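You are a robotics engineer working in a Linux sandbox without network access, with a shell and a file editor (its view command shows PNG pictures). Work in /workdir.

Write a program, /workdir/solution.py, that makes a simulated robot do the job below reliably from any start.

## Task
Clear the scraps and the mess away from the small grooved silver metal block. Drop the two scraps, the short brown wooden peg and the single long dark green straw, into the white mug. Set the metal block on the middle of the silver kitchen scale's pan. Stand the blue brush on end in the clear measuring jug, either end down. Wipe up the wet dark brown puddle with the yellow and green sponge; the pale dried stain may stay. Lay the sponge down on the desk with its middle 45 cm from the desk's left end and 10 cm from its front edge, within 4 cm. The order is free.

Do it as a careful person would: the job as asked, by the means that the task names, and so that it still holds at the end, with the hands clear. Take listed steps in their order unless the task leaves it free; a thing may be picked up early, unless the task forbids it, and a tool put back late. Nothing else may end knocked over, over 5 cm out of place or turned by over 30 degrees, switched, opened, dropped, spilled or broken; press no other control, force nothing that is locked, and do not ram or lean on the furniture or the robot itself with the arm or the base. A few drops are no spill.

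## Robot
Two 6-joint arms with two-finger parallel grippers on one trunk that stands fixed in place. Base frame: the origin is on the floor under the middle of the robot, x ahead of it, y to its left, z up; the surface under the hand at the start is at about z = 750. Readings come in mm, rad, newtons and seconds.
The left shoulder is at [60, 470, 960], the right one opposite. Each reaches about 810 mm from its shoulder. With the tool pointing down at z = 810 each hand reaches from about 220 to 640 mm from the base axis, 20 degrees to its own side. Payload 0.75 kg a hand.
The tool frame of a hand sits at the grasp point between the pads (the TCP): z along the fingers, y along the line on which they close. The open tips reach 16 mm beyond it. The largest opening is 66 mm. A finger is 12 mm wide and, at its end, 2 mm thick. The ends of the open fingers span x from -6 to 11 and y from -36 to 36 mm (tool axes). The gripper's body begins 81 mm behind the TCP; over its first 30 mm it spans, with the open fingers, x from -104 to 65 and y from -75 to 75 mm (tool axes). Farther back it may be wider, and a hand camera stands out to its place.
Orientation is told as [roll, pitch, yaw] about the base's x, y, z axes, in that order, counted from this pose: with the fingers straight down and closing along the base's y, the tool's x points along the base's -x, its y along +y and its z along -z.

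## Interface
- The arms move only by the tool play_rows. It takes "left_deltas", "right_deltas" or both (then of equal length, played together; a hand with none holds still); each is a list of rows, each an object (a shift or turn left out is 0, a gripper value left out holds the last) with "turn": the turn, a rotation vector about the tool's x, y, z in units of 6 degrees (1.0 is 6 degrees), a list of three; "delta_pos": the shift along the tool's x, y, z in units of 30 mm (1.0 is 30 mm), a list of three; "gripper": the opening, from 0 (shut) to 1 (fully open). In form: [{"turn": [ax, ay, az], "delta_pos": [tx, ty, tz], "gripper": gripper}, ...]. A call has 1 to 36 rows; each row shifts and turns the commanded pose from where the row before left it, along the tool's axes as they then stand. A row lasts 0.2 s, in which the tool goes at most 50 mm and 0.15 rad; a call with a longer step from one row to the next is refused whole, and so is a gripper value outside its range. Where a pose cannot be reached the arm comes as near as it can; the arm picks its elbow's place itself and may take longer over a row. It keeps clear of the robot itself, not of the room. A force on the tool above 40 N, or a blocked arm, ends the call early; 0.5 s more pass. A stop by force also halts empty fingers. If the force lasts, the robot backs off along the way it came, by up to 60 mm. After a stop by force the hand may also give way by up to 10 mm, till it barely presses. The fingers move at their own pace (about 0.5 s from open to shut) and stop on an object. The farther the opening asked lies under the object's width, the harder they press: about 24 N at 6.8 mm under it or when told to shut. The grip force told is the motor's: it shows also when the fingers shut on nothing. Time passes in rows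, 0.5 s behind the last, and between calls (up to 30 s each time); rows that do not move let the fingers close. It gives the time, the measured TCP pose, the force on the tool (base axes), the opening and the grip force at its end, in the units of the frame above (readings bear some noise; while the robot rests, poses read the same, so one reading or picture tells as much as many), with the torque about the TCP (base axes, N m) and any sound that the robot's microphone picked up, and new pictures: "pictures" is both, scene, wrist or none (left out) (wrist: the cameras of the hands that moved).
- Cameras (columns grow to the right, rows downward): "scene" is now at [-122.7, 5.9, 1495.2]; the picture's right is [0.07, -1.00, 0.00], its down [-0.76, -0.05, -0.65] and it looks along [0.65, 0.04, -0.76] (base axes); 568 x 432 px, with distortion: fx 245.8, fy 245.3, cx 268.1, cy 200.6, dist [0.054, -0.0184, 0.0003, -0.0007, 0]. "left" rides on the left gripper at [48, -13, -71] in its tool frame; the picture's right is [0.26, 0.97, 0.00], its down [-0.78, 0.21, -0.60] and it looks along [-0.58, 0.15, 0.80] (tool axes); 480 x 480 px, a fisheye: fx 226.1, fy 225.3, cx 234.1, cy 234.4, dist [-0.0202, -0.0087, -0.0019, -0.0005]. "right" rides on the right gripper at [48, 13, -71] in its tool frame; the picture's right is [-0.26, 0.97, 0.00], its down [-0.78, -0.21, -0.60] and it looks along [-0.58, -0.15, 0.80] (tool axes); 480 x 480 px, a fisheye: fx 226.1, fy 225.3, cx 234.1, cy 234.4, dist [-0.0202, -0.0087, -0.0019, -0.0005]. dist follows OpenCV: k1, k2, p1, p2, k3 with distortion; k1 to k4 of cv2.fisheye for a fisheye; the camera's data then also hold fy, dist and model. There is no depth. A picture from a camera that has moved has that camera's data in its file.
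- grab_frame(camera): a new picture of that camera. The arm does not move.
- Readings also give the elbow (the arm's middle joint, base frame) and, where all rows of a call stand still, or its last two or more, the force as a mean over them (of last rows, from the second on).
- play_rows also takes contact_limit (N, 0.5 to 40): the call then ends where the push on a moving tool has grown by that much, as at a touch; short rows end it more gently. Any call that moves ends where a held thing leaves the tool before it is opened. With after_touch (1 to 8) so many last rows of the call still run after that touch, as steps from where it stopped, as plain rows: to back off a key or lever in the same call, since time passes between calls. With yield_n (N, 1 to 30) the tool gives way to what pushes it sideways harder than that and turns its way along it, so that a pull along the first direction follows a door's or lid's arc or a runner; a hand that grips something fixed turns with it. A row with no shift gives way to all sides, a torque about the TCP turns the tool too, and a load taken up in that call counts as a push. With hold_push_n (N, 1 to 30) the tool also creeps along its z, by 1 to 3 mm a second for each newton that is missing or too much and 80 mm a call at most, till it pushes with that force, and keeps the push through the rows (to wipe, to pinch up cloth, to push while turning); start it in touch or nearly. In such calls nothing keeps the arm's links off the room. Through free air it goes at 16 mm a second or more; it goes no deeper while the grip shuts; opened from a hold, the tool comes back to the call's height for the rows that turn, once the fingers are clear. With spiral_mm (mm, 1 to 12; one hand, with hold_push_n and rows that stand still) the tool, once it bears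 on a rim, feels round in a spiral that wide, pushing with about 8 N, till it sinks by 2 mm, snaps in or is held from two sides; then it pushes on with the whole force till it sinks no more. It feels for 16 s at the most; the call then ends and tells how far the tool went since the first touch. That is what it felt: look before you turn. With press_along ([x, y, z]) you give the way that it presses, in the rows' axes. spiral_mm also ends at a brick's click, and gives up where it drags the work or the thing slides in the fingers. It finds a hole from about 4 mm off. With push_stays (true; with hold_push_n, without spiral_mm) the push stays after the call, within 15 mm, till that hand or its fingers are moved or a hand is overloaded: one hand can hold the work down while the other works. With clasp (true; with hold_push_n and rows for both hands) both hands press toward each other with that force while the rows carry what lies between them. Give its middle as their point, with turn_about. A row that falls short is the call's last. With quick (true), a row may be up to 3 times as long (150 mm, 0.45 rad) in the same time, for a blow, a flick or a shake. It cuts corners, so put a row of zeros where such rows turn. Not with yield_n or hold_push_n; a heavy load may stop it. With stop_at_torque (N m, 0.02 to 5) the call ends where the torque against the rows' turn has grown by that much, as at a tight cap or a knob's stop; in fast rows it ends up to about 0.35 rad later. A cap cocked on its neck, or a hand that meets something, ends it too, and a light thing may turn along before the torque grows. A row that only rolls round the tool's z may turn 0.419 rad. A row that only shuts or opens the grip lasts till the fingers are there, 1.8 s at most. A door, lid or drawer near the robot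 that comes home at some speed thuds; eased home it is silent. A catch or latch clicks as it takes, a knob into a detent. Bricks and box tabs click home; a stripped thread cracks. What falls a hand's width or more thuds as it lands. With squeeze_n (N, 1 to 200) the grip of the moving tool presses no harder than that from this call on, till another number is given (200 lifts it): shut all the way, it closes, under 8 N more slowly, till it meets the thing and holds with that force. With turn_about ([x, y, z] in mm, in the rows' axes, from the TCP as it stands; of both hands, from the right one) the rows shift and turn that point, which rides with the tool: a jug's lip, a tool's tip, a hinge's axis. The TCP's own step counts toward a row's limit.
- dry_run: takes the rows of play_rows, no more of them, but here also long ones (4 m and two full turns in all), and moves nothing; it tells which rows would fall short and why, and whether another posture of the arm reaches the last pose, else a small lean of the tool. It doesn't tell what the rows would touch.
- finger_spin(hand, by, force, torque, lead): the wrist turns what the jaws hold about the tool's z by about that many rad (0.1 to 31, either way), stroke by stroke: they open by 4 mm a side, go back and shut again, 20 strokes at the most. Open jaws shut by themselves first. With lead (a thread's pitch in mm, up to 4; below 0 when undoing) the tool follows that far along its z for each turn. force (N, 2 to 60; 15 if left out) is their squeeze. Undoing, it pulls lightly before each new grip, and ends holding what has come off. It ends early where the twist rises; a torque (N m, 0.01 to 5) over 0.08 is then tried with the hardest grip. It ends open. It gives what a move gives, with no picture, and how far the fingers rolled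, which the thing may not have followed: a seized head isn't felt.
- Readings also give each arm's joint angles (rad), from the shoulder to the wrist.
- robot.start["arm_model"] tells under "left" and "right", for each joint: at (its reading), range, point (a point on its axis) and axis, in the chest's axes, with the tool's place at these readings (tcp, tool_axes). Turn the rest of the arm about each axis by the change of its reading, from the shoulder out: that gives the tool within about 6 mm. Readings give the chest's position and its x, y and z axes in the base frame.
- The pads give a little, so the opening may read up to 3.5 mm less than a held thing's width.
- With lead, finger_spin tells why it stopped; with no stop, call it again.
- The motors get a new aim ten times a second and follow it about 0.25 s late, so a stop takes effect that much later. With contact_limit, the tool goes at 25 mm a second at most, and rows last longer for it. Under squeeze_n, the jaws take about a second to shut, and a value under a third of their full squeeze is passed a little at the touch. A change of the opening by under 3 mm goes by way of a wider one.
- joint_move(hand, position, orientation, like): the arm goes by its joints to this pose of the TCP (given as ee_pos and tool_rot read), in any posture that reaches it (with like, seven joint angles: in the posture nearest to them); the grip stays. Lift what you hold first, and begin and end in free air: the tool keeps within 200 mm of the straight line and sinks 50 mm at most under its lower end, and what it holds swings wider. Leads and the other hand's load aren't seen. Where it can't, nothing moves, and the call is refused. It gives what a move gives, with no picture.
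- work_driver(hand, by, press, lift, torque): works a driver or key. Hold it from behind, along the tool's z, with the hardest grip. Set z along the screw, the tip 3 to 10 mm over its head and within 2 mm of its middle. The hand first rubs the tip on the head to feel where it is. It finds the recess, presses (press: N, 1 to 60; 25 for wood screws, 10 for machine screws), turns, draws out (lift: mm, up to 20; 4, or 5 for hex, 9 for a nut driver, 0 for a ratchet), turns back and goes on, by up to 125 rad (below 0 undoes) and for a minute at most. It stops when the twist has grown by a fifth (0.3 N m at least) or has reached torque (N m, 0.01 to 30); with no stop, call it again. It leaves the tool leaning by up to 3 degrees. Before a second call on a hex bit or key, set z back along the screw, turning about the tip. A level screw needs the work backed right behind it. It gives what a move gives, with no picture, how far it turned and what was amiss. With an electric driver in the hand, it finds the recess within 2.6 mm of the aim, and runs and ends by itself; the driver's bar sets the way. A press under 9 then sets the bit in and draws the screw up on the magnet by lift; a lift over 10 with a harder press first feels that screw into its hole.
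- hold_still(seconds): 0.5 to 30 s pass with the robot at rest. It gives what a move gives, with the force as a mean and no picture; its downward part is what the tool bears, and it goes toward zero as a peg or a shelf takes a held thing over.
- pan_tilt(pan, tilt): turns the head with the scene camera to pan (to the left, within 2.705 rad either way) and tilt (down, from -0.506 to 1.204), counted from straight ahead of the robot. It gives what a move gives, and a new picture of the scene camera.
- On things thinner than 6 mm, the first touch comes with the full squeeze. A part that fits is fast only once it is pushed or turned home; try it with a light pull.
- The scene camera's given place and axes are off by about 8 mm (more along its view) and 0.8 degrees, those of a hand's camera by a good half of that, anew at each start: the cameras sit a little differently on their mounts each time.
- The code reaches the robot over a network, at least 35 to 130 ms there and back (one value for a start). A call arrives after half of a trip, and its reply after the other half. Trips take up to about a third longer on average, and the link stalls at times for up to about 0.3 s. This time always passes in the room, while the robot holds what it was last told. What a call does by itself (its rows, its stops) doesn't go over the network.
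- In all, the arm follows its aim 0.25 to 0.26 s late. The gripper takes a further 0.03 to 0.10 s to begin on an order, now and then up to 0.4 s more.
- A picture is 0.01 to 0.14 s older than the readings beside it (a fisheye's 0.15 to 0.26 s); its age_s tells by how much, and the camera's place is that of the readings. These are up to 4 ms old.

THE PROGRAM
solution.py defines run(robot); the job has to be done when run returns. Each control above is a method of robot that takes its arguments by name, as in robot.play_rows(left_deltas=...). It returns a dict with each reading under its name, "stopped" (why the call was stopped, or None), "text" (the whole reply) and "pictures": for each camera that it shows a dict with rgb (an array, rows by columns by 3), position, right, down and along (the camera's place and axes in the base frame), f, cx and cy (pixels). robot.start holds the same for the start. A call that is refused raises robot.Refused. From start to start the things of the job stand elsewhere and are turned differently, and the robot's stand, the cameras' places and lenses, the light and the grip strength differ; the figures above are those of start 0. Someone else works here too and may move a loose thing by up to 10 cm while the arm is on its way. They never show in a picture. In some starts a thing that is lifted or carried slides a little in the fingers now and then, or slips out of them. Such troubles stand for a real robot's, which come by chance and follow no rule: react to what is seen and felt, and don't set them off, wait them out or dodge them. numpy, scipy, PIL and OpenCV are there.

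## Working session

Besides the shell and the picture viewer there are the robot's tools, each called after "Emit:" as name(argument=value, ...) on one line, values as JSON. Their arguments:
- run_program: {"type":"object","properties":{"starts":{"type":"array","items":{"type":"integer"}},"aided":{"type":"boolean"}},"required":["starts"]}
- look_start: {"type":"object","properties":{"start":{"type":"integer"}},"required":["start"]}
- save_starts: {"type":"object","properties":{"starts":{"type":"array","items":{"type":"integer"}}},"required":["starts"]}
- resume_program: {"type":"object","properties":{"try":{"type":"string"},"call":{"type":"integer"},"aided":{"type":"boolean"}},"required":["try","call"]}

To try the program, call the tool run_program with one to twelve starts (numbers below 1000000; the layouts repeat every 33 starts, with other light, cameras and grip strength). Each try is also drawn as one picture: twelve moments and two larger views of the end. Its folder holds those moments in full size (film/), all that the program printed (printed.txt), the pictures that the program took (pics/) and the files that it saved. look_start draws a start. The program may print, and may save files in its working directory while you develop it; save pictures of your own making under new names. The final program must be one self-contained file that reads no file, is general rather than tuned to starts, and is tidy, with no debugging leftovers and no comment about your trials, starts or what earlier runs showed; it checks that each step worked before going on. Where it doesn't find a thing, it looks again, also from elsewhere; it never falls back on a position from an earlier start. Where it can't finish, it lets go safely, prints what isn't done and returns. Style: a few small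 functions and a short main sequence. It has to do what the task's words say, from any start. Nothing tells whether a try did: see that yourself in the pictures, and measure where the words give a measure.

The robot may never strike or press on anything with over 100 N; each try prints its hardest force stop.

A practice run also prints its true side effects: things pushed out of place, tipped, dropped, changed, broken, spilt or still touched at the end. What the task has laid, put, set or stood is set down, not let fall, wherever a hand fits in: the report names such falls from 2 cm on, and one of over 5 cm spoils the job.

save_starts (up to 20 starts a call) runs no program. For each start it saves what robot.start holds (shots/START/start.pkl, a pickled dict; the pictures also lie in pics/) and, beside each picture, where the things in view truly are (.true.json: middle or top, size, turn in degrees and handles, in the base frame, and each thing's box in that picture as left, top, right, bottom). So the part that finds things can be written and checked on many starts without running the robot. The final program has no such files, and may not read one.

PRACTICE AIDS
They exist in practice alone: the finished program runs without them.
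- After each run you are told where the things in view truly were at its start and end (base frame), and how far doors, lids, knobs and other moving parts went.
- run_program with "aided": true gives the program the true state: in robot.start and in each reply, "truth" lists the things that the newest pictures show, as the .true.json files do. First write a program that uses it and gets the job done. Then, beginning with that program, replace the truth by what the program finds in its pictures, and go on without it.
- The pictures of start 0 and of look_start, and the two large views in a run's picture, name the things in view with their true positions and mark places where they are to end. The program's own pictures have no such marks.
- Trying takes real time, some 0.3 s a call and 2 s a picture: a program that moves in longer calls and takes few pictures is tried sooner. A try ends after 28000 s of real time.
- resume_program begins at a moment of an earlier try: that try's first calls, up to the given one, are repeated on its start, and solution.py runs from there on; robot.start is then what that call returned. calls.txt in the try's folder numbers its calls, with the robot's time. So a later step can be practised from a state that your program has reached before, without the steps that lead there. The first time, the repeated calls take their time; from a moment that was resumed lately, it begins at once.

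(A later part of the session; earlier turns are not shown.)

```bash
cd /workdir; cat src/d_job.py
```

```text
# ---------------------------------------------------------------- knowing where things are

# Upright posts that cover each thing: (along, across, radius, height).
POSTS = {
    "block": [(0, 0, 26, 20)],
    "peg": [(x, 0, 6, 9) for x in range(-20, 21, 10)],
    "straw": [(x, 0, 5, 6) for x in range(-60, 61, 12)],
    "sponge": [(x, y, 22, 32) for x in (-27, 0, 27) for y in (-12, 12)],
    "brush": [(x, 0, 15, 30) for x in range(-115, 90, 20)] + [(102, 0, 26, 40)],
    "scale": [(x, y, 30, 18) for x in range(-85, 86, 34) for y in range(-60, 61, 30)],
    "mug": [(0, 0, 41, 95), (0, 0, 70, 85)],
    "jug": [(0, 0, 64, 145), (0, 0, 90, 135)],
    "standing brush": [(70, 0, 45, 245)],
}
FIXTURES = ("scale", "mug", "jug", "desk's corner")


def placed(points, thing):
    """Points of a thing's own frame in the base frame."""
    return np.array(points, float) @ turn_about_z(thing.angle).T + thing.at


def moved(thing, shift):
    return thing._replace(at=thing.at + shift)


def pan_middle(scale):
    """The pan lies behind the scale's display and keys."""
    return scale.at + 18 * heading(wrap(scale.angle, 180)) + 18 * UP


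def sponge_goal(corner):
    return placed([100, -450, 0], corner)


class Room:
    """The robot's arms, and what it knows of the things on the desk, as the head camera tells their places."""

    def __init__(self, robot):
        self.robot = robot
        self.left, self.right = Arm(robot, "left"), Arm(robot, "right")
        self.things, self.wet = {}, NOTHING
        self.dropped, self.wiped = set(), False

    def head_view(self, pan=0.3, tilt=0.92):
        return View(self.robot.pan_tilt(pan=pan, tilt=tilt)["pictures"]["scene"])

    def survey(self):
        """Looks the desk over."""
        view = self.head_view()
        found = {name: find(view, model) for name, model in MODELS.items()}
        found.update({name: found[name] or self.things.get(name) for name in FIXTURES})
        if found["scale"] and not found["block"]:
            found["block"] = find(view, BLOCK_ON_PAN, pan_middle(found["scale"]), 75)
        if found["jug"] and (standing := find(view, BRUSH_IN_JUG, found["jug"].at, 30)):
            found.update({"standing brush": standing, "brush": None})
        self.things = {name: thing for name, thing in found.items() if thing}
        self.wet = max(self.wet, wet_places(view), key=len)

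    def other_views(self):
        yield self.head_view(0.6, 0.8)
        yield self.head_view(0.0, 1.05)
        for arm, place in ((self.left, (320, 400)), (self.left, (420, 180)), (self.right, (340, -130))):
            arm.travel([*place, DESK + 270, bearing(place - arm.shoulder[:2]) + 150, 0, 0], self.posts())
            view = arm.look()
            arm.travel(arm.rest, self.posts())
            yield view

    def need(self, name):
        """The thing as last seen; if the survey missed it, it is looked for from elsewhere."""
        if name not in self.things:
            thing = next(filter(None, (find(view, MODELS[name]) for view in self.other_views())), None)
            if thing is None:
                raise Setback(f"the {name} is nowhere to be seen")
            self.things[name] = thing
        return self.things[name]

    def inset(self, place):
        """How far a place lies from the desk's front edge and its left end."""
        corner = self.need("desk's corner").at
        return min(place[0] - corner[0], corner[1] - place[1])

    def posts(self, *ignored):
        posts = [(*placed([x, y, 0], thing)[:2], radius, thing.at[2] + height) for name, thing in self.things.items()
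                 if name not in ignored for x, y, radius, height in POSTS.get(name, [])]
        return np.array(posts + [(0, 0, 1, 0)], float)


def sight(arm, model, expected, limit, depth=0):
    """The thing as the hand's camera shows it, no farther than limit from where it is expected."""
    thing = find(arm.look(), model, expected.at, limit + 60, expected.angle, depth)
    if thing is None or gap(thing.at, expected.at) > limit or abs(thing.angle - expected.angle) > 30:
        raise Setback(f"the {arm.side} hand's camera does not show the thing where it was")
    return thing


# ---------------------------------------------------------------- picking up and setting down

Hold = namedtuple("Hold", [
    "spots", "turns",  # where along a thing it may be held, and at which turns to it
    "leans", "rolls",  # the wanted, least and most lean, and the rolls with which the hand may come in
    "opening", "squeeze", "widths",  # how far the fingers open, how hard they squeeze, and how wide they may then stay
    "astride", "tips",  # how high above its foot they may touch down, and how far they then rise
    "body"])  # points that outline it
HOLDS = {
    "block": Hold([0], grid(range(0, 360, 90), [-20, -10, 0, 10, 20]).sum(1), (0, -20, 25), [0], 60, FULL_SQUEEZE, (33, 42), 16, 3,
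                  grid([-19, 19], [-19, 19], [0, 20])),
    "peg": Hold([0, -8, 8], [0, 180], (0, -20, 30), [0], 28, FULL_SQUEEZE, (4, 12), 16, 0, grid([-25, 0, 25], [0], [4])),
    "straw": Hold([-30, 30, -40, 40, -50, 50], [0, 180], (-15, -25, 25), [0], 26, FULL_SQUEEZE, (2, 10), 16, 0,
                  grid([-61, -30, 0, 30, 61], [0], [3])),
    "sponge": Hold([0], [0, 180], (0, -20, 20), [-26, 26], OPEN, 10, (28, 52), 12, 12, grid([-45, 0, 45], [-30, 30], [0, 32])),
    "brush": Hold([-85], [0, 180], (-15, -20, 20), [0], 42, FULL_SQUEEZE, (19, 29), 16, 4,
                  [(x, 0, np.interp(x, [-125, -65, 20, 100], [15, 18, 27, 36])) for x in range(-125, 120, 12)] + [(125, 0, 21)]),
}
Grasp = namedtuple("Grasp", "spot turn lean roll")
FINGER_TIPS = np.array([2.5, 0.0, 16.0])
HIGH_LOOK, LOW_LOOK = 115, 48  # how high the finger tips hover
STROKES = 5  # to and fro, in each lane of the wiping


def grasp_pose(thing, grasp):
    """The pose with the finger tips down on both sides of the thing."""
    return pose_with(FINGER_TIPS, placed([grasp.spot, 0, 0], thing), thing.angle + grasp.turn, grasp.lean)


def way_in(thing, grasp):
    """The poses by which the open fingers get astride the thing, down to 16 mm above its foot.

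    The sponge is nearly as wide as they open, and a finger that catches its edge rolls it over. So the hand
    is rolled: its lower finger comes down well beside the sponge, and shoves it along while the other one follows.
    """
    pose = grasp_pose(thing, grasp)
    if grasp.roll == 0:
        return [raised(pose, 36), raised(pose, 16)]
    side = -np.sign(grasp.roll)
    tip, outward = FINGER_TIPS + [0, side * OPEN / 2, 0], side * heading(pose[3] + 90)
    return [pose_with(tip, thing.at + aside * outward + height * UP, pose[3], grasp.lean, roll)
            for aside, height, roll in ((43, 60, grasp.roll), (43, 18, grasp.roll), (26, 18, grasp.roll), (8, 18, 0))]


def plan_grasp(room, arm, name, shift=0):
    """A long thing is best held with its longer end toward the tool's +x, so that it can be turned upright."""
    hold, thing = HOLDS[name], moved(room.need(name), shift)
    wanted, least, most = hold.leans
    options = []
    for grasp in map(Grasp._make, grid(hold.spots, hold.turns, np.arange(least, most + 1, 5), hold.rolls)):
        way = way_in(thing, grasp)
        backward = abs(grasp.spot) > 20 and grasp.spot * np.cos(np.radians(grasp.turn)) < 0
        overhang = max(45 - room.inset(way[-1]), 0) if grasp.roll else 0
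        cost = (0.3 * abs(grasp.lean - (-wanted if backward else wanted)) + 15 * backward + 0.2 * abs(grasp.spot)
                + 0.4 * abs(wrap(grasp.turn, 90)) + 0.02 * abs(arm.swivel(way[-1])) + 3 * overhang)
        options.append((cost, [raised(way[-1], -16), *way[1:-1], raised(grasp_pose(thing, grasp), 130)], grasp))
    return arm.choose(options, hand_points(hold.opening), room.posts(name))


def sight_close(room, arm, name, expected, limit):
    on_pan = name == "block" and room.things[name].at[2] > DESK + 9
    model = BLOCK_ON_PAN if on_pan else BRUSH_HANDLE if name == "brush" else MODELS[name]
    return sight(arm, model, expected, limit, depth=2 if name in ("block", "sponge") else 0)


def hover_over(room, arm, name, grasp):
    """Brings the open fingers to just above their grasp, by the hand's camera; gives the thing as the arm reads it.

    The hand leans otherwise than it reads, so the thing seems to drift as the hand comes down; that drift is carried on.
    """
    thing = moved(room.things[name], arm.offset())
    arm.travel(raised(grasp_pose(thing, grasp), 140), room.posts())
    seen = []
    for height, limit, tolerance in ((HIGH_LOOK, 50, 16), (LOW_LOOK, 25, 7)):
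        for _ in range(3):
            arm.settle(raised(grasp_pose(thing, grasp), height))
            thing = sight_close(room, arm, name, thing, limit)
            if gap(grasp_pose(thing, grasp), arm.position) < tolerance:
                break
        seen.append(grasp_pose(thing, grasp)[:3] * [1, 1, 0])
    return moved(thing, (seen[1] - seen[0]) * (LOW_LOOK - MODELS[name].height) / (HIGH_LOOK - LOW_LOOK))


def get_astride(room, arm, name, grasp):
    """Lowers the open fingers till they touch down on both sides of the thing; gives it as the arm reads it."""
    thing = hover_over(room, arm, name, grasp)
    arm.grip(HOLDS[name].opening)
    way = way_in(thing, grasp)
    for pose in way[:1] + (subdivided(way, 7, 4) if grasp.roll else way[1:]):
        arm.ease(pose)
    arm.touch_down(4)
    height = arm.position[2] - grasp_pose(thing, grasp)[2]
    if height > HOLDS[name].astride:
        raise Setback(f"the fingers do not get down beside the {name}")
    return moved(thing, height * UP)


def pick(room, arm, name):
    hold, grasp = HOLDS[name], arm.within_limits(plan_grasp(room, arm, name)).detail
    arm.release()
    thing = get_astride(room, arm, name, grasp)
    load = (placed(hold.body, thing) - raised(arm.aim, hold.tips)[:3]) @ tool_axes(arm.aim)
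    arm.load = load - [0, load[:, 1].mean(), 0]
    arm.rise(hold.tips)
    arm.picked_at = arm.aim
    arm.grip(0, hold.squeeze)
    if not (hold.widths[0] < arm.opening < hold.widths[1] and arm.holds()):
        arm.release(hold.opening)
        raise Setback(f"the fingers missed the {name}")
    arm.offsets.append((thing.at - room.things.pop(name).at)[:2])


def plan_set_down(room, arm, places, cost=lambda place: 0):
    """The hand drifts toward the shoulder as it rises, so the fingers are best opened across that line."""
    middle = arm.load.mean(0)
    rise = -((arm.load - middle) @ tool_axes(arm.picked_at).T)[:, 2].min()
    options = []
    for place in places:
        for swivel in range(-160, 161, 20):
            pose = pose_with(middle, place + rise * UP, bearing(place - arm.shoulder) + swivel, arm.picked_at[4])
            options.append((cost(place) + 0.4 * abs(wrap(swivel, 180)) + 0.02 * abs(swivel), [pose, raised(pose, 100)], None))
    plan = arm.choose(options, arm.shape(), room.posts(*["scale"] * int(places[0][2] > DESK + 9)))
    return shifted(arm.within_limits(plan).poses[0], arm.offset())


def touch_with_load(room, arm, pose):
    """Lowers what the hand holds till it stands; a soft thing is hardly pressed."""
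    arm.travel(raised(pose, 60), room.posts())
    arm.settle(raised(pose, 32))
    arm.ease(raised(pose, 14))
    arm.touch_down(2 if arm.squeeze < 15 else 4)


def set_down(room, arm, pose):
    touch_with_load(room, arm, pose)
    arm.release(OPEN if arm.squeeze < 15 else min(arm.opening + 28, OPEN))
    arm.go(raised(arm.aim, 80), step=10)


def plan_drawing(room, arm, name):
    """How the shut fingers can best draw a flat thing to where there is room to grasp it."""
    thing, options = room.need(name), []
    for shift in np.vstack([circle(45, count=12), circle(75, count=12)]):
        body = placed(HOLDS[name].body, moved(thing, shift))
        space = min(clearance(body, room.posts(name)), *map(room.inset, body), 10)
        cost = 50 - plan_grasp(room, arm, name, shift).merit + 5 * (10 - space) + 0.3 * np.linalg.norm(shift)
        for turn, lean in grid(range(0, 360, 20), [-20, 0, 20]):
            grasp = Grasp(0, turn, lean, 0)
            pose = raised(grasp_pose(thing, grasp), MODELS[name].height - 5)
            options.append((0.3 * cost + 0.2 * abs(lean), [pose, shifted(pose, shift)], (grasp, shift)))
    return arm.choose(options, OPEN_HAND, room.posts(name))


def draw_clear(room, arm, name, grasp, shift):
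    pose = grasp_pose(hover_over(room, arm, name, grasp), grasp)
    arm.grip(0)
    arm.ease(raised(pose, MODELS[name].height + 8))
    arm.touch_down(2)
    arm.press(2, arm.way([arm.aim, shifted(arm.aim, shift)], 5))
    arm.go(raised(arm.aim, 60), step=20)
    room.things[name] = moved(room.things[name], shift)


def fetch(room, arm, name):
    """Picks a thing up; if this arm can't get at it well, the other one first brings it to a free place between them."""
    other = room.left if arm is room.right else room.right
    own, others = (plan_grasp(room, hand, name).merit for hand in (arm, other))
    if max(own, others) < -12 and name in ("block", "sponge"):
        nearer = arm if own > others else other
        if (drawing := plan_drawing(room, nearer, name)).merit > max(own, others) + 10:
            draw_clear(room, nearer, name, *drawing.detail)
            own, others = (plan_grasp(room, hand, name).merit for hand in (arm, other))
    if own < min(others - 15, 10):
        front = room.need("desk's corner").at[0]
        places = grid(front + np.arange(50, 200, 20), np.arange(-100, 200, 20), [DESK])
        pick(room, other, name)
        set_down(room, other, plan_set_down(room, other, places, lambda place: 0.4 * max(gap(place, arm.shoulder), 540)))
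        other.travel(other.rest, room.posts())
        room.survey()
    pick(room, arm, name)


def put_back(room, arm):
    if arm.holds():
        set_down(room, arm, arm.picked_at)


# ---------------------------------------------------------------- the steps

def weigh_block(room):
    room.need("scale")
    fetch(room, room.right, "block")
    set_down(room, room.right, plan_set_down(room, room.right, [pan_middle(room.need("scale"))]))


def block_is_weighed(room):
    block, scale = room.things.get("block"), room.things.get("scale")
    return bool(block and scale) and np.linalg.norm(block.at - pan_middle(scale)) < 15


def plan_upright(room, arm, place, headroom):
    """The pose in which the long thing in the hand hangs nearly upright, with its far end at the place.

    The hand is best turned across the head camera's view, where it hides nothing.
    """
    near, far = sorted(arm.load[[0, -1]], key=np.linalg.norm)
    along = far - near
    side, droop = np.sign(along[0]), np.degrees(np.arctan2(along[2], abs(along[0])))
    options = []
    for slope, angle in grid([76, 82, 89], range(-180, 180, 10)):
        pose = pose_with(far, place, angle, side * (slope - droop))
        cost = 0.1 * abs(wrap(angle + 90 * (side - 1) + 75)) + 0.5 * abs(slope - 82)
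        options.append((cost, [pose, raised(pose, headroom)], None))
    return arm.within_limits(arm.choose(options, hand_points(arm.opening), room.posts())).poses[0]


def find_rim(room, arm):
    """Looks down into the mug, and follows it if it has been moved; gives the mug as the arm reads it."""
    mug = moved(room.need("mug"), arm.offset())
    for _ in range(3):
        pose = pose_with(np.array([45.0, 0, 105]), mug.at + RIM * UP, bearing(mug.at - arm.shoulder))
        arm.travel(raised(pose, 25), room.posts())
        arm.settle(pose)
        expected, mug = mug, sight(arm, MUG_FROM_ABOVE, mug, 130, depth=3)
        if gap(mug.at, expected.at) < 30:
            break
    arm.settle(pose_with(np.array([20.0, 0, 55]), mug.at + RIM * UP, *arm.aim[3:]))
    return sight(arm, MUG_FROM_CLOSE, mug, 25, depth=2)


def drop_in_mug(room, name):
    arm = room.left
    room.need("mug")
    fetch(room, arm, name)
    rim = find_rim(room, arm).at + RIM * UP
    if name == "straw":
        pose = plan_upright(room, arm, rim - 50 * UP, 110)
        arm.travel(raised(pose, 110), room.posts())
        arm.settle(raised(pose, 70))
    else:
        pose = pose_with(arm.load.mean(0), rim - 6 * UP, *arm.aim[3:])
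        arm.settle(raised(pose, 22))
    arm.ease(pose)
    if not arm.holds():
        raise Setback(f"the {name} has left the fingers")
    arm.release(26)
    room.dropped.add(name)
    arm.go(raised(arm.aim, 100), step=20)


def is_in_mug(room, name):
    return name in room.dropped and name not in room.things


def fetch_sponge(room):
    """Picks the sponge up; gives the pose that lays it in its place."""
    goal = sponge_goal(room.need("desk's corner"))
    fetch(room, room.left, "sponge")
    return plan_set_down(room, room.left, [goal])


def strokes_over(wet, angle):
    """Where the sponge's middle goes, lane by lane to and fro, to cover the wet places with its length at that angle."""
    axes = turn_about_z(angle)
    along, across, _ = (wet @ axes).T
    count = int(np.ceil((np.ptp(along) + 1) / 64))
    middle, way = (along.min() + along.max()) / 2, []
    for lane in middle + (np.arange(count) - (count - 1) / 2) * np.ptp(along) / count:
        inside = across[abs(along - lane) < 33]
        if len(inside):
            spare = max(50 - np.ptp(inside), 20) / 2
            way += [axes @ [lane, end, DESK] for end in (inside.min() - spare, inside.max() + spare)] * STROKES
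    return way


def wipe(room, arm):
    """Presses the sponge down a little and rubs it over the main cluster of wet places."""
    wet = room.wet[np.linalg.norm(room.wet - room.wet[len(room.wet) // 2], axis=1) < 150]
    sole = arm.load[::2].mean(0)
    options = []
    for angle in range(-180, 180, 15):
        poses = [pose_with(sole, place, angle, arm.picked_at[4]) for place in strokes_over(wet, angle)]
        ends = poses[::2 * STROKES] + poses[1::2 * STROKES]
        options.append((2 * len(ends) + 0.02 * abs(arm.swivel(poses[0])), ends, poses))
    plan = arm.within_limits(arm.choose(options, arm.shape(), room.posts()))
    poses = [shifted(pose, arm.offset()) for pose in plan.detail]
    touch_with_load(room, arm, poses[0])
    arm.press(2, arm.way([arm.aim] + [arm.unwound(raised(pose, arm.aim[2] - pose[2])) for pose in poses], 8))
    room.wiped, room.wet = True, NOTHING


def wipe_puddle(room):
    """Wipes till the head camera shows the desk dry, and lays the sponge in its place."""
    if len(room.wet) == 0:
        room.wet = next(filter(len, map(wet_places, room.other_views())), NOTHING)
    if len(room.wet) == 0:
        raise Setback("the puddle is nowhere to be seen")
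    arm, pose = room.left, fetch_sponge(room)
    for _ in range(3):
        if len(room.wet):
            wipe(room, arm)
            arm.travel(raised(pose, 60), room.posts())
            room.wet = wet_places(room.head_view())
    set_down(room, arm, pose)


def lay_sponge(room):
    set_down(room, room.left, fetch_sponge(room))


def desk_is_dry(room):
    return room.wiped and len(room.wet) == 0


def sponge_is_laid(room):
    sponge, corner = room.things.get("sponge"), room.things.get("desk's corner")
    return bool(sponge and corner) and gap(sponge.at, sponge_goal(corner)) < 22


def centre_over_jug(room, arm, pose, limit):
    """Shifts the hand till the head camera shows the brush's head on the jug's axis; gives the pose that does it.

    The hand comes in from above and from the shoulder's side each time, so that the joints' friction always tells alike.
    """
    for _ in range(5):
        arm.go(shifted(pose, 50 * UP - 18 * heading(bearing(arm.to_wrist(pose)))))
        arm.ease(pose)
        view = room.head_view()
        points = arm.position + arm.load @ arm.axes.T
        jug = find(view, MODELS["jug"], room.things["jug"].at, limit)
        head = find(view, hanging_brush(points[-9:-1] - points[-1]), points[-1], 80)
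        if not jug or not head:
            raise Setback("the head camera does not show both the jug and the brush")
        room.things["jug"] = jug
        miss = (jug.at - head.at) * [1, 1, 0]
        pose = np.array([*(arm.position + miss)[:2], *pose[2:]])
        if np.linalg.norm(miss) < 10:
            return pose
    raise Setback("the brush does not get over the jug")


def stand_brush(room):
    arm = room.left
    room.need("jug")
    fetch(room, arm, "brush")
    pose = shifted(plan_upright(room, arm, room.need("jug").at + 4 * UP, 175), arm.offset())
    arm.travel(raised(pose, 200), room.posts())
    pose = raised(centre_over_jug(room, arm, raised(pose, 170), 130), -170)
    arm.ease(raised(pose, 110))
    if not find(room.head_view(), MODELS["jug"], room.things["jug"].at, 8):
        raise Setback("the brush has caught on the jug")
    arm.ease(raised(pose, 60))
    arm.ease(raised(pose, 22))
    arm.touch_down(4)
    arm.release()
    arm.go(shifted(arm.aim, -110 * arm.aim_axes[:, 2]), step=10)


def brush_stands(room):
    return "standing brush" in room.things


STEPS = [
    (weigh_block, block_is_weighed, "the block is not on the middle of the scale's pan"),
    (partial(drop_in_mug, name="peg"), partial(is_in_mug, name="peg"), "the peg is not in the mug"),
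    (partial(drop_in_mug, name="straw"), partial(is_in_mug, name="straw"), "the straw is not in the mug"),
    (wipe_puddle, desk_is_dry, "the puddle is not wiped up"),
    (lay_sponge, sponge_is_laid, "the sponge is not in its place"),
    (stand_brush, brush_stands, "the brush does not stand in the jug"),
]


def attempt(action, *arguments):
    """Tells whether an action went through without a setback."""
    try:
        action(*arguments)
    except Setback as setback:
        print(setback)
        return False
    return True


def recover(room):
    """Sets down whatever the hands hold, takes them out of the head camera's way and looks the desk over."""
    for arm in (room.left, room.right):
        any(attempt(put_back, room, arm) for _ in range(3))
        if len(arm.load):
            attempt(arm.release)
        if not any(attempt(arm.travel, arm.rest, room.posts()) for _ in range(3)):
            attempt(arm.unfold)
    room.survey()


def see_to(room, step, is_done, tries):
    """Does a step, and again if need be, till the pictures show that it has worked."""
    for _ in range(tries):
        if not is_done(room):
            attempt(step, room)
            recover(room)


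def run(robot):
    room = Room(robot)
    recover(room)
    for tries in (4, 2):
        for step, is_done, _ in STEPS:
            see_to(room, step, is_done, tries)
    undone = [fault for _, is_done, fault in STEPS if not is_done(room)]
    print("Not done: " + "; ".join(undone) if undone else "All done.")
```

```bash
cd /workdir; ls dev runs; for f in build.sh hook.py n.sh s.sh pics.py crop.py x4.py x5.py fake.py t_edge.py t_plan.py; do echo "=== $f"; cat dev/$f; done
```

```text
dev:
align.py
align2.py
base.py
build.sh
chk1.py
chk10.py
chk2.py
chk3.py
chk4.py
chk5.py
chk6.py
chk7.py
chk8.py
chk9.py
crop.py
exp1.py
exp2.py
exp3.py
exp4.py
exp5.py
exp6.py
fake.py
geo.py
hook.py
kin.py
lib.py
montage.py
n.sh
pics.py
poses.pkl
ref.pkl
s.sh
show.py
sol.py
t_edge.py
t_false.py
t_lat.py
t_peg.py
t_plan.py
t_plan2.py
t_scene.py
t_up.py
t_up2.py
t_wrist.py
x1.py
x2.py
x3.py
x4.py
x5.py

runs:
003_start0
004_start0
004_start11
004_start12
004_start2
004_start5
004_start7
005_start0
008_start0
009_start20
010_start20
011_start20
012_start20
013_start20
014_start20
014_start5
015_start16
015_start20
015_start22
016_start20
016_start22
017_start16
017_start20
017_start22
017_start3
018_start20
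019_start20
020_start20
020_start22
020_start3
021_start16
021_start22
021_start3
021_start8
022_start16
023_start16
024_start16
024_start22
024_start3
024_start8
025_start3
026_start22
027_start20
=== build.sh
#!/bin/sh
# build.sh [extra files]: src + extras -> solution.py
cd /workdir; cat src/*.py "$@" > solution.py; python -m py_compile solution.py && wc -l solution.py
=== hook.py


# ---- development hooks
import pickle, os, time as _time
np.set_printoptions(precision=1, suppress=True, linewidth=200)
LOG = []
NOTES = []
def note(*a):
    NOTES.append(" ".join(str(round(float(x), 2)) if isinstance(x, (float, np.floating)) else str(x) for x in a))
class Spy:
    n = 0
    def __init__(s, robot):
        s.r = robot; s.start = robot.start; s.Refused = robot.Refused; LOG.append(("start", {}, robot.start))
    def __getattr__(s, name):
        def call(**k):
            r = getattr(s.r, name)(**k); Spy.n += 1; LOG.append((name, k, r))
            if r.get("stopped"): note(f"#{s.n} STOP", r["stopped"][:150])
            for key in r:
                if "out of reach" in key: note(f"#{s.n} SHORT", key[:5], r[key])
                if "leant" in key: note(f"#{s.n} LEANT", key)
            for line in r["text"].split("\n"):
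                if "sound" in line.lower() or "heard" in line.lower(): note(f"#{s.n} SOUND", line[:150])
            return r
        return call
_NAMES = {id(m): n for n, m in MODELS.items()}
_NAMES.update({id(v): k for k, v in list(globals().items()) if isinstance(v, Model)})
_find = find
def find(view, model, near=None, *a, **k):
    f = _find(view, model._replace(least=-9), near, *a, **k)
    name = _NAMES.get(id(model), "hanging")
    ok = f.score >= model.least
    note(f"   #{Spy.n}", "wfind" if view.close else "sfind", name, "" if ok else "NONE", f.at, f.angle, f.score, *(("d", f.at[:2] - near[:2]) if near is not None else ()))
    return f if ok else None
def _wrap(owner, name, after):
    get, put = (owner.get, owner.__setitem__) if isinstance(owner, dict) else (lambda n: getattr(owner, n), lambda n, v: setattr(owner, n, v))
    old = get(name)
    def new(*a, **k):
        r = old(*a, **k); after(r, *a, **k); return r
    put(name, new)
_G = globals()
_wrap(Arm, "touch_down", lambda r, arm, *a: note(f"#{Spy.n} touch", arm.side, arm.position, "load low", float((arm.position + np.vstack([FINGER_TIPS, arm.load]) @ arm.axes.T)[:, 2].min())))
_wrap(Arm, "choose", lambda r, arm, o, shape, posts: note("   plan", arm.side, r.merit, r.poses[0], "room", float(min(clearance(carried(shape, p), posts) for p in r.poses)), np.array(r.detail) if isinstance(r.detail, Grasp) else ""))
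_wrap(Room, "survey", lambda r, room: note(f"#{Spy.n} SURVEY t", LOG[-1][2]["t"], sorted(set(room.things) - set(FIXTURES)), "wet", len(room.wet), *(("block off", room.things["block"].at - pan_middle(room.things["scale"])) if "block" in room.things and room.things["block"].at[2] > 760 else ()), *(("sponge off", (room.things["sponge"].at - sponge_goal(room.things["desk's corner"]))[:2]) if room.wiped and "sponge" in room.things else ())))
_wrap(_G, "pick", lambda r, room, arm, name: note(f"#{Spy.n} PICKED", name, arm.side, "w", arm.opening, arm.squeeze, "offset", arm.offsets[-1]))
_wrap(_G, "wet_places", lambda r, view: note(f"   #{Spy.n} wet", len(r), *((r.min(0)[:2], r.max(0)[:2]) if len(r) else ())))
_run = run
def run(robot):
    spy = Spy(robot)
    import builtins
    globals()["print"] = lambda *a: (note("PRINT", f"#{spy.n}", *a), builtins.print(f"#{spy.n}", *a))
    t = _time.process_time()
    try:
        _run(spy)
    finally:
        note("cpu", _time.process_time() - t)
        pickle.dump(LOG, open("log.pkl", "wb")); open("notes.txt", "w").write("\n".join(NOTES) + "\n")
=== n.sh
#!/bin/sh
grep -v "sfind [^h][^[]*\[[^d]*$" /workdir/runs/$1/notes.txt | grep -v "OPEN_TIPS\|BRUSH_IN_JUG NONE" | cut -c1-170
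=== s.sh
#!/bin/sh
python3 /workdir/dev/show.py "$@" | sed 's/np.float64//g; s/.press_along.: [^]]*\]//' | cut -c1-190
=== pics.py
import sys,pickle,numpy as np,glob,cv2
sys.path.insert(0,'/workdir/dev')
from montage import montage
# pics.py run:call,call run:call ... 
ims=[];lab=[]
for a in sys.argv[1:]:
    d,c=a.split(':'); L=pickle.load(open(glob.glob(f'/workdir/runs/{d}')[0]+'/log.pkl','rb'))
    for i in c.split(','):
        for n,p in L[int(i)][2]['pictures'].items():
            im=p['rgb'][...,::-1].copy()
            if n=='scene': im=cv2.resize(im[50:290,150:390],(480,480),interpolation=cv2.INTER_CUBIC)
            ims.append(im); lab.append(d.split('_')[-1]+':'+i)
montage(ims,min(3,len(ims)),'/workdir/view/m.png',labels=lab)
=== crop.py
import sys,pickle,numpy as np,glob,cv2
sys.path.insert(0,'/workdir/dev')
from montage import montage
# crop.py x0,y0,size run:call,call ...
x0,y0,s=map(int,sys.argv[1].split(','))
ims=[];lab=[]
for a in sys.argv[2:]:
    d,c=a.split(':'); L=pickle.load(open(glob.glob(f'/workdir/runs/{d}')[0]+'/log.pkl','rb'))
    for i in c.split(','):
        for n,p in L[int(i)][2]['pictures'].items():
            im=p['rgb'][...,::-1].copy()
            if n=='scene': im=cv2.resize(im[y0:y0+s,x0:x0+s],(480,480),interpolation=cv2.INTER_CUBIC)
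            ims.append(im); lab.append(d.split('_')[-1]+':'+i)
montage(ims,min(3,len(ims)),'/workdir/view/m.png',labels=lab)
=== x4.py
def _run(robot):
    room = Room(robot); recover(room); arm = room.left
    home = room.things["sponge"].at
    for k in range(3):
        def step():
            fetch(room, arm, "sponge")
            print("held", arm.opening); robot.grab_frame(camera="left")
            set_down(room, arm, plan_set_down(room, arm, [home + [0, -10 * k, 0]]))
        attempt(step)
        recover(room)
=== x5.py
import builtins
def _run(robot):
    room = Room(robot); recover(room); arm = room.left
    HOLDS["sponge"] = HOLDS["sponge"]._replace(rolls=[0])
    for opening, push, squeeze in ((44, 4, 12), (36, 4, 12), (50, 4, 12), (40, 6, 20), (30, 4, 20)):
        def step():
            grasp = plan_grasp(room, arm, "sponge").detail
            arm.release()
            thing = hover_over(room, arm, "sponge", grasp)
            arm.grip(opening)
            pose = grasp_pose(thing, grasp)
            arm.ease(raised(pose, 40))
            arm.touch_down(push); z = arm.position[2] - pose[2]
            arm.grip(0, squeeze); w = (arm.opening, arm.squeeze)
            robot.grab_frame(camera="left"); n = Spy.n
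            try: arm.go(raised(arm.aim, 50), step=10)
            except Setback as e: builtins.print(e)
            r = robot.hold_still(seconds=3); arm.read(r)
            r = robot.grab_frame(camera="left")
            builtins.print(n, Spy.n, opening, push, squeeze, "z", round(z), w, (arm.opening, arm.squeeze), [(t["centre"], t["top_z"]) for t in r.get("truth", []) if "sponge" in t["name"]])
            arm.ease(raised(arm.aim, -25)); arm.touch_down(2); arm.release(50); arm.go(raised(arm.aim, 60))
        attempt(step)
        recover(room)
=== fake.py
"""kinematic dry test of the whole flow on true layouts"""
from lib import *
from kin import Kin
from t_plan import true_room,true_posts
import lib
G=lib.__dict__
class Fake:
    class Refused(Exception): pass
    def __init__(s,i):
        s.i=i; s.start=geo.load(i); s.K={h:Kin(s.start,h) for h in('left','right')}; s.q={h:s.K[h].at.copy() for h in s.K}
        s.P={h:(np.array(s.start[h+'_ee_pos']),Rotation.from_euler('xyz',s.start[h+'_tool_rot']).as_matrix()@np.diag([-1.,1,-1])) for h in s.K}
        s.w={h:66. for h in s.K}; s.held={h:None for h in s.K}; s.log=[]; s.n=0; s.t=0; s.room=None
        s.world={n:t for n,t in true_room(i)[0].things.items()}; s.wet=True; s.margin=(999,); s.rate=(0,); s.near=(999,)
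    def reply(s,text=''):
        r={'text':text,'stopped':None,'pictures':{k:None for k in('scene','left','right')}}; s.n+=1
        for h in s.K:
            r[h+'_ee_pos']=s.P[h][0].copy(); r[h+'_tool_rot']=Rotation.from_matrix(s.P[h][1]@np.diag([-1.,1,-1])).as_euler('xyz'); r[h+'_grip_width']=s.w[h]; r[h+'_grip_force']=(8 if s.held[h]=='sponge' else 33) if s.held[h] else 0
        return r
    def pan_tilt(s,**k): return s.reply()
    grab_frame=hold_still=pan_tilt
    def play_rows(s,hold_push_n=None,squeeze_n=None,press_along=None,**k):
        h=list(k)[0].split('_')[0]; rows=k[h+'_deltas']; assert 1<=len(rows)<=36; arm=getattr(s.room,h); s.t+=.5+.2*len(rows)
        for row in rows:
            p,R=s.P[h]; d=np.array(row.get('delta_pos',[0,0,0]))*30; w=np.radians(np.array(row.get('turn',[0,0,0]))*6)
            assert np.linalg.norm(d)<=50 and np.linalg.norm(w)<=.15
            p=p+R@d; R=R@Rotation.from_rotvec(w).as_matrix()
            if hold_push_n:
                low=(p+np.vstack([FINGER_TIPS,arm.load])@R.T)[:,2].min()-(768 if np.abs(p-s.world['scale'].at)[:2].max()<80 else 750)
                if s.w[h]==0: low-=MODELS[s.drag].height; s.world[s.drag]=moved(s.world[s.drag],R@d*[1,1,0])
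                p=p-UP*np.clip(low,0,.4*hold_push_n)
                if s.held[h]=='sponge' and d.any(): s.wet=False
            q,e=s.K[h].ik(p,R,s.q[h]); m=np.degrees(np.minimum(q-s.K[h].rng[:,0],s.K[h].rng[:,1]-q))
            s.margin=min(s.margin,(round(m.min()),int(m.argmin())+1,s.n,s.held[h] or '-')); s.rate=max(s.rate,(round(np.degrees(abs(q-s.q[h]).max())),s.n,s.held[h] or '-'))
            if e>2: s.log.append(f'ik{s.n}:{e:.0f}')
            s.q[h]=q; s.P[h]=(p,R)
            if 'gripper' in row:
                if row['gripper']==0 and not len(arm.load): s.w[h]=0; s.drag=min(('block','sponge'),key=lambda n:gap(s.world[n].at,p)); s.log.append('drag '+s.drag)
                elif row['gripper']==0:
                    n=min((n for n in HOLDS if n in s.world),key=lambda n:gap(placed([-85*(n=='brush'),0,0],s.world[n]),p)); s.held[h]=n; s.w[h]=np.mean(HOLDS[n].widths); s.was=(s.world.pop(n),p,R)
                else:
                    s.w[h]=row['gripper']*66; n=s.held[h]; s.held[h]=None
                    if n:
                        t,p0,R0=s.was; at=p+R@R0.T@(t.at-p0); a=bearing(R@R0.T@heading(t.angle))
                        if n=='brush' and p[2]>850: s.world['standing brush']=s.world['jug']
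                        elif p[2]<825: s.world[n]=Found(np.array([*at[:2],768 if at[2]>760 else 750]),a,1)
        return s.reply()
def go(i):
    F=Fake(i); names={id(m):n for n,m in MODELS.items()}; names.update({id(BLOCK_ON_PAN):'block',id(BRUSH_HANDLE):'brush',id(BRUSH_IN_JUG):'standing brush',id(MUG_FROM_ABOVE):'mug',id(MUG_FROM_CLOSE):'mug'})
    def find(view,model,near=None,*a,**k):
        if id(model) not in names: return Found(np.array(near),0,1)
        return F.world.get(names[id(model)])
    G['find']=find; G['View']=lambda p:None; G['Arm'].look=lambda s:F.pan_tilt()
    c=true_pose(geo.truth(i),'puddle')[0]; W=grid(np.arange(-27,28,3),np.arange(-27,28,3),[0]); W=W[np.hypot(*W[:,:2].T)<27]+[c[0],c[1],750]
    G['wet_places']=lambda v:W if F.wet else NOTHING
    G['print']=lambda *a:F.log.append(f'#{F.n} '+' '.join(map(str,a)))
    R0=G.setdefault('Room0',G['Room'])
    def mk(robot): F.room=R0(robot); return F.room
    G['Room']=mk; t=time.time(); G['run'](F); G['Room']=R0
    return f'{i:2d} calls {F.n} t {F.t:.0f} cpu {time.time()-t:.0f} margin {F.margin} rate {F.rate} {F.log[:5]}'
if __name__=='__main__':
    from multiprocessing import Pool
    with Pool(2) as p:
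        for l in p.imap(go,[int(a) for a in sys.argv[1:]] or range(33)): print(l,flush=True)
=== t_edge.py
from lib import *
def box(size, margin):
    half=np.array(size)/2+margin
    pts=grid([-1,0,1],[-1,0,1],[-1,0,1]); pts=pts[(pts!=0).sum(1)>=2]
    return pts*half-[0,0,size[2]/2]
def box_score(size):
    def score(probe):
        def sp(p): return np.maximum(probe("green",p),probe("yellow",p))
        return sp(box(size,-5)).mean(-1)-sp(box(size,4)).mean(-1)
    return score
ST=Model(62,5,12,180,sponge_hint,box_score((90,32,62)),-1)
FL=Model(32,5,12,180,sponge_hint,box_score((90,60,32)),-1)
def show(tag,v,near=None):
    a=find(v,ST,near); b=find(v,FL,near); c=find(v,MODELS['sponge']._replace(least=-1),near)
    print(tag,'stand',a.at,round(a.angle),round(a.score,2),'| flatbox',b.at,round(b.score,2),'| old',c.at,round(c.score,2),flush=True)
if __name__=='__main__':
  ims=[]
  for d,cs in (('021_start16',[146,166,151,176,179]),('021_start8',[176,197,181]),('024_start22',[3,64,69,72]),):
    L=pickle.load(open(f'runs/{d}/log.pkl','rb'))
    for c in cs:
        for n,p in L[c][2]['pictures'].items():
            v=View(p); show(f'{d} {c} {n}',v)
            m=np.dstack([v.maps['yellow'],v.maps['green'],0*v.maps['green']])*255; im=p['rgb']
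            if n=='scene':
                x,y=[int(t) for t in v.project(np.array([440,440,780.]))]
                m,im=[cv2.resize(t[y-40:y+40,x-40:x+40].astype(np.uint8),(240,240),interpolation=cv2.INTER_CUBIC) for t in(m,im)]
            else: m,im=[cv2.resize(t.astype(np.uint8),(240,240)) for t in(m,im)]
            ims+=[im[...,::-1].copy(),m[...,::-1].copy()]
  montage(ims,6,'view/m.png')
=== t_plan.py
from lib import *
class Fake:
    def __init__(s,i): s.start=geo.load(i)
def true_room(i):
    T=geo.truth(i); room=Room(Fake(i))
    for n in MODELS:
        c,a=true_pose(T,'corner' if n.startswith('desk') else n); c[2]=750
        room.things[n]=Found(c,a,1)
    return room,T
def true_posts(room,*ign):
    old=dict(POSTS)
    POSTS['mug']=[(0,0,39,95)]+[(x,0,7,85) for x in(45,55,63,70)]
    POSTS['jug']=[(0,0,47+0.09*z,z) for z in (30,60,90,120,145)]+[(x,0,8,135) for x in(65,75,85,97)]
    p=room.posts(*ign); POSTS.update(old); return p
def true_room_of(room,p,shape,n): return min(clearance(carried(shape,q),true_posts(room,n)) for q in p.poses)
if __name__=='__main__':
  for i in [int(a) for a in sys.argv[1:]] or range(33):
    room,T=true_room(i); out=[]
    for n in('block','peg','straw','sponge','brush'):
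        arm=room.right if n=='block' else room.left; other=room.left if n=='block' else room.right
        p=plan_grasp(room,arm,n); q=plan_grasp(room,other,n); tag=''
        if p.merit<min(q.merit-15,10): p,arm,tag=q,other,'*'
        if n in('block','sponge'):
            out.append(f"{n[:2]}{tag:1} m{p.merit:3.0f} r{true_room_of(room,p,hand_points(HOLDS[n].opening),n):3.0f} l{p.detail.lean:3.0f} ro{p.detail.roll:3.0f}")
            if n=='sponge': out[-1]+=f" inset {room.inset(room.things[n].at):.0f}>{room.inset(p.poses[0]):.0f}"
            if p.merit<0:
                d=plan_drawing(room,arm,n); out[-1]+=f" DRAW m{d.merit:.0f} r{true_room_of(room,d,OPEN_HAND,n):.0f} by {d.detail[1][:2]} then {plan_grasp(room,arm,n,d.detail[1]).merit:.0f}"
        del room.things[n]
    print(f'{i:2d}',' | '.join(out),flush=True)
```

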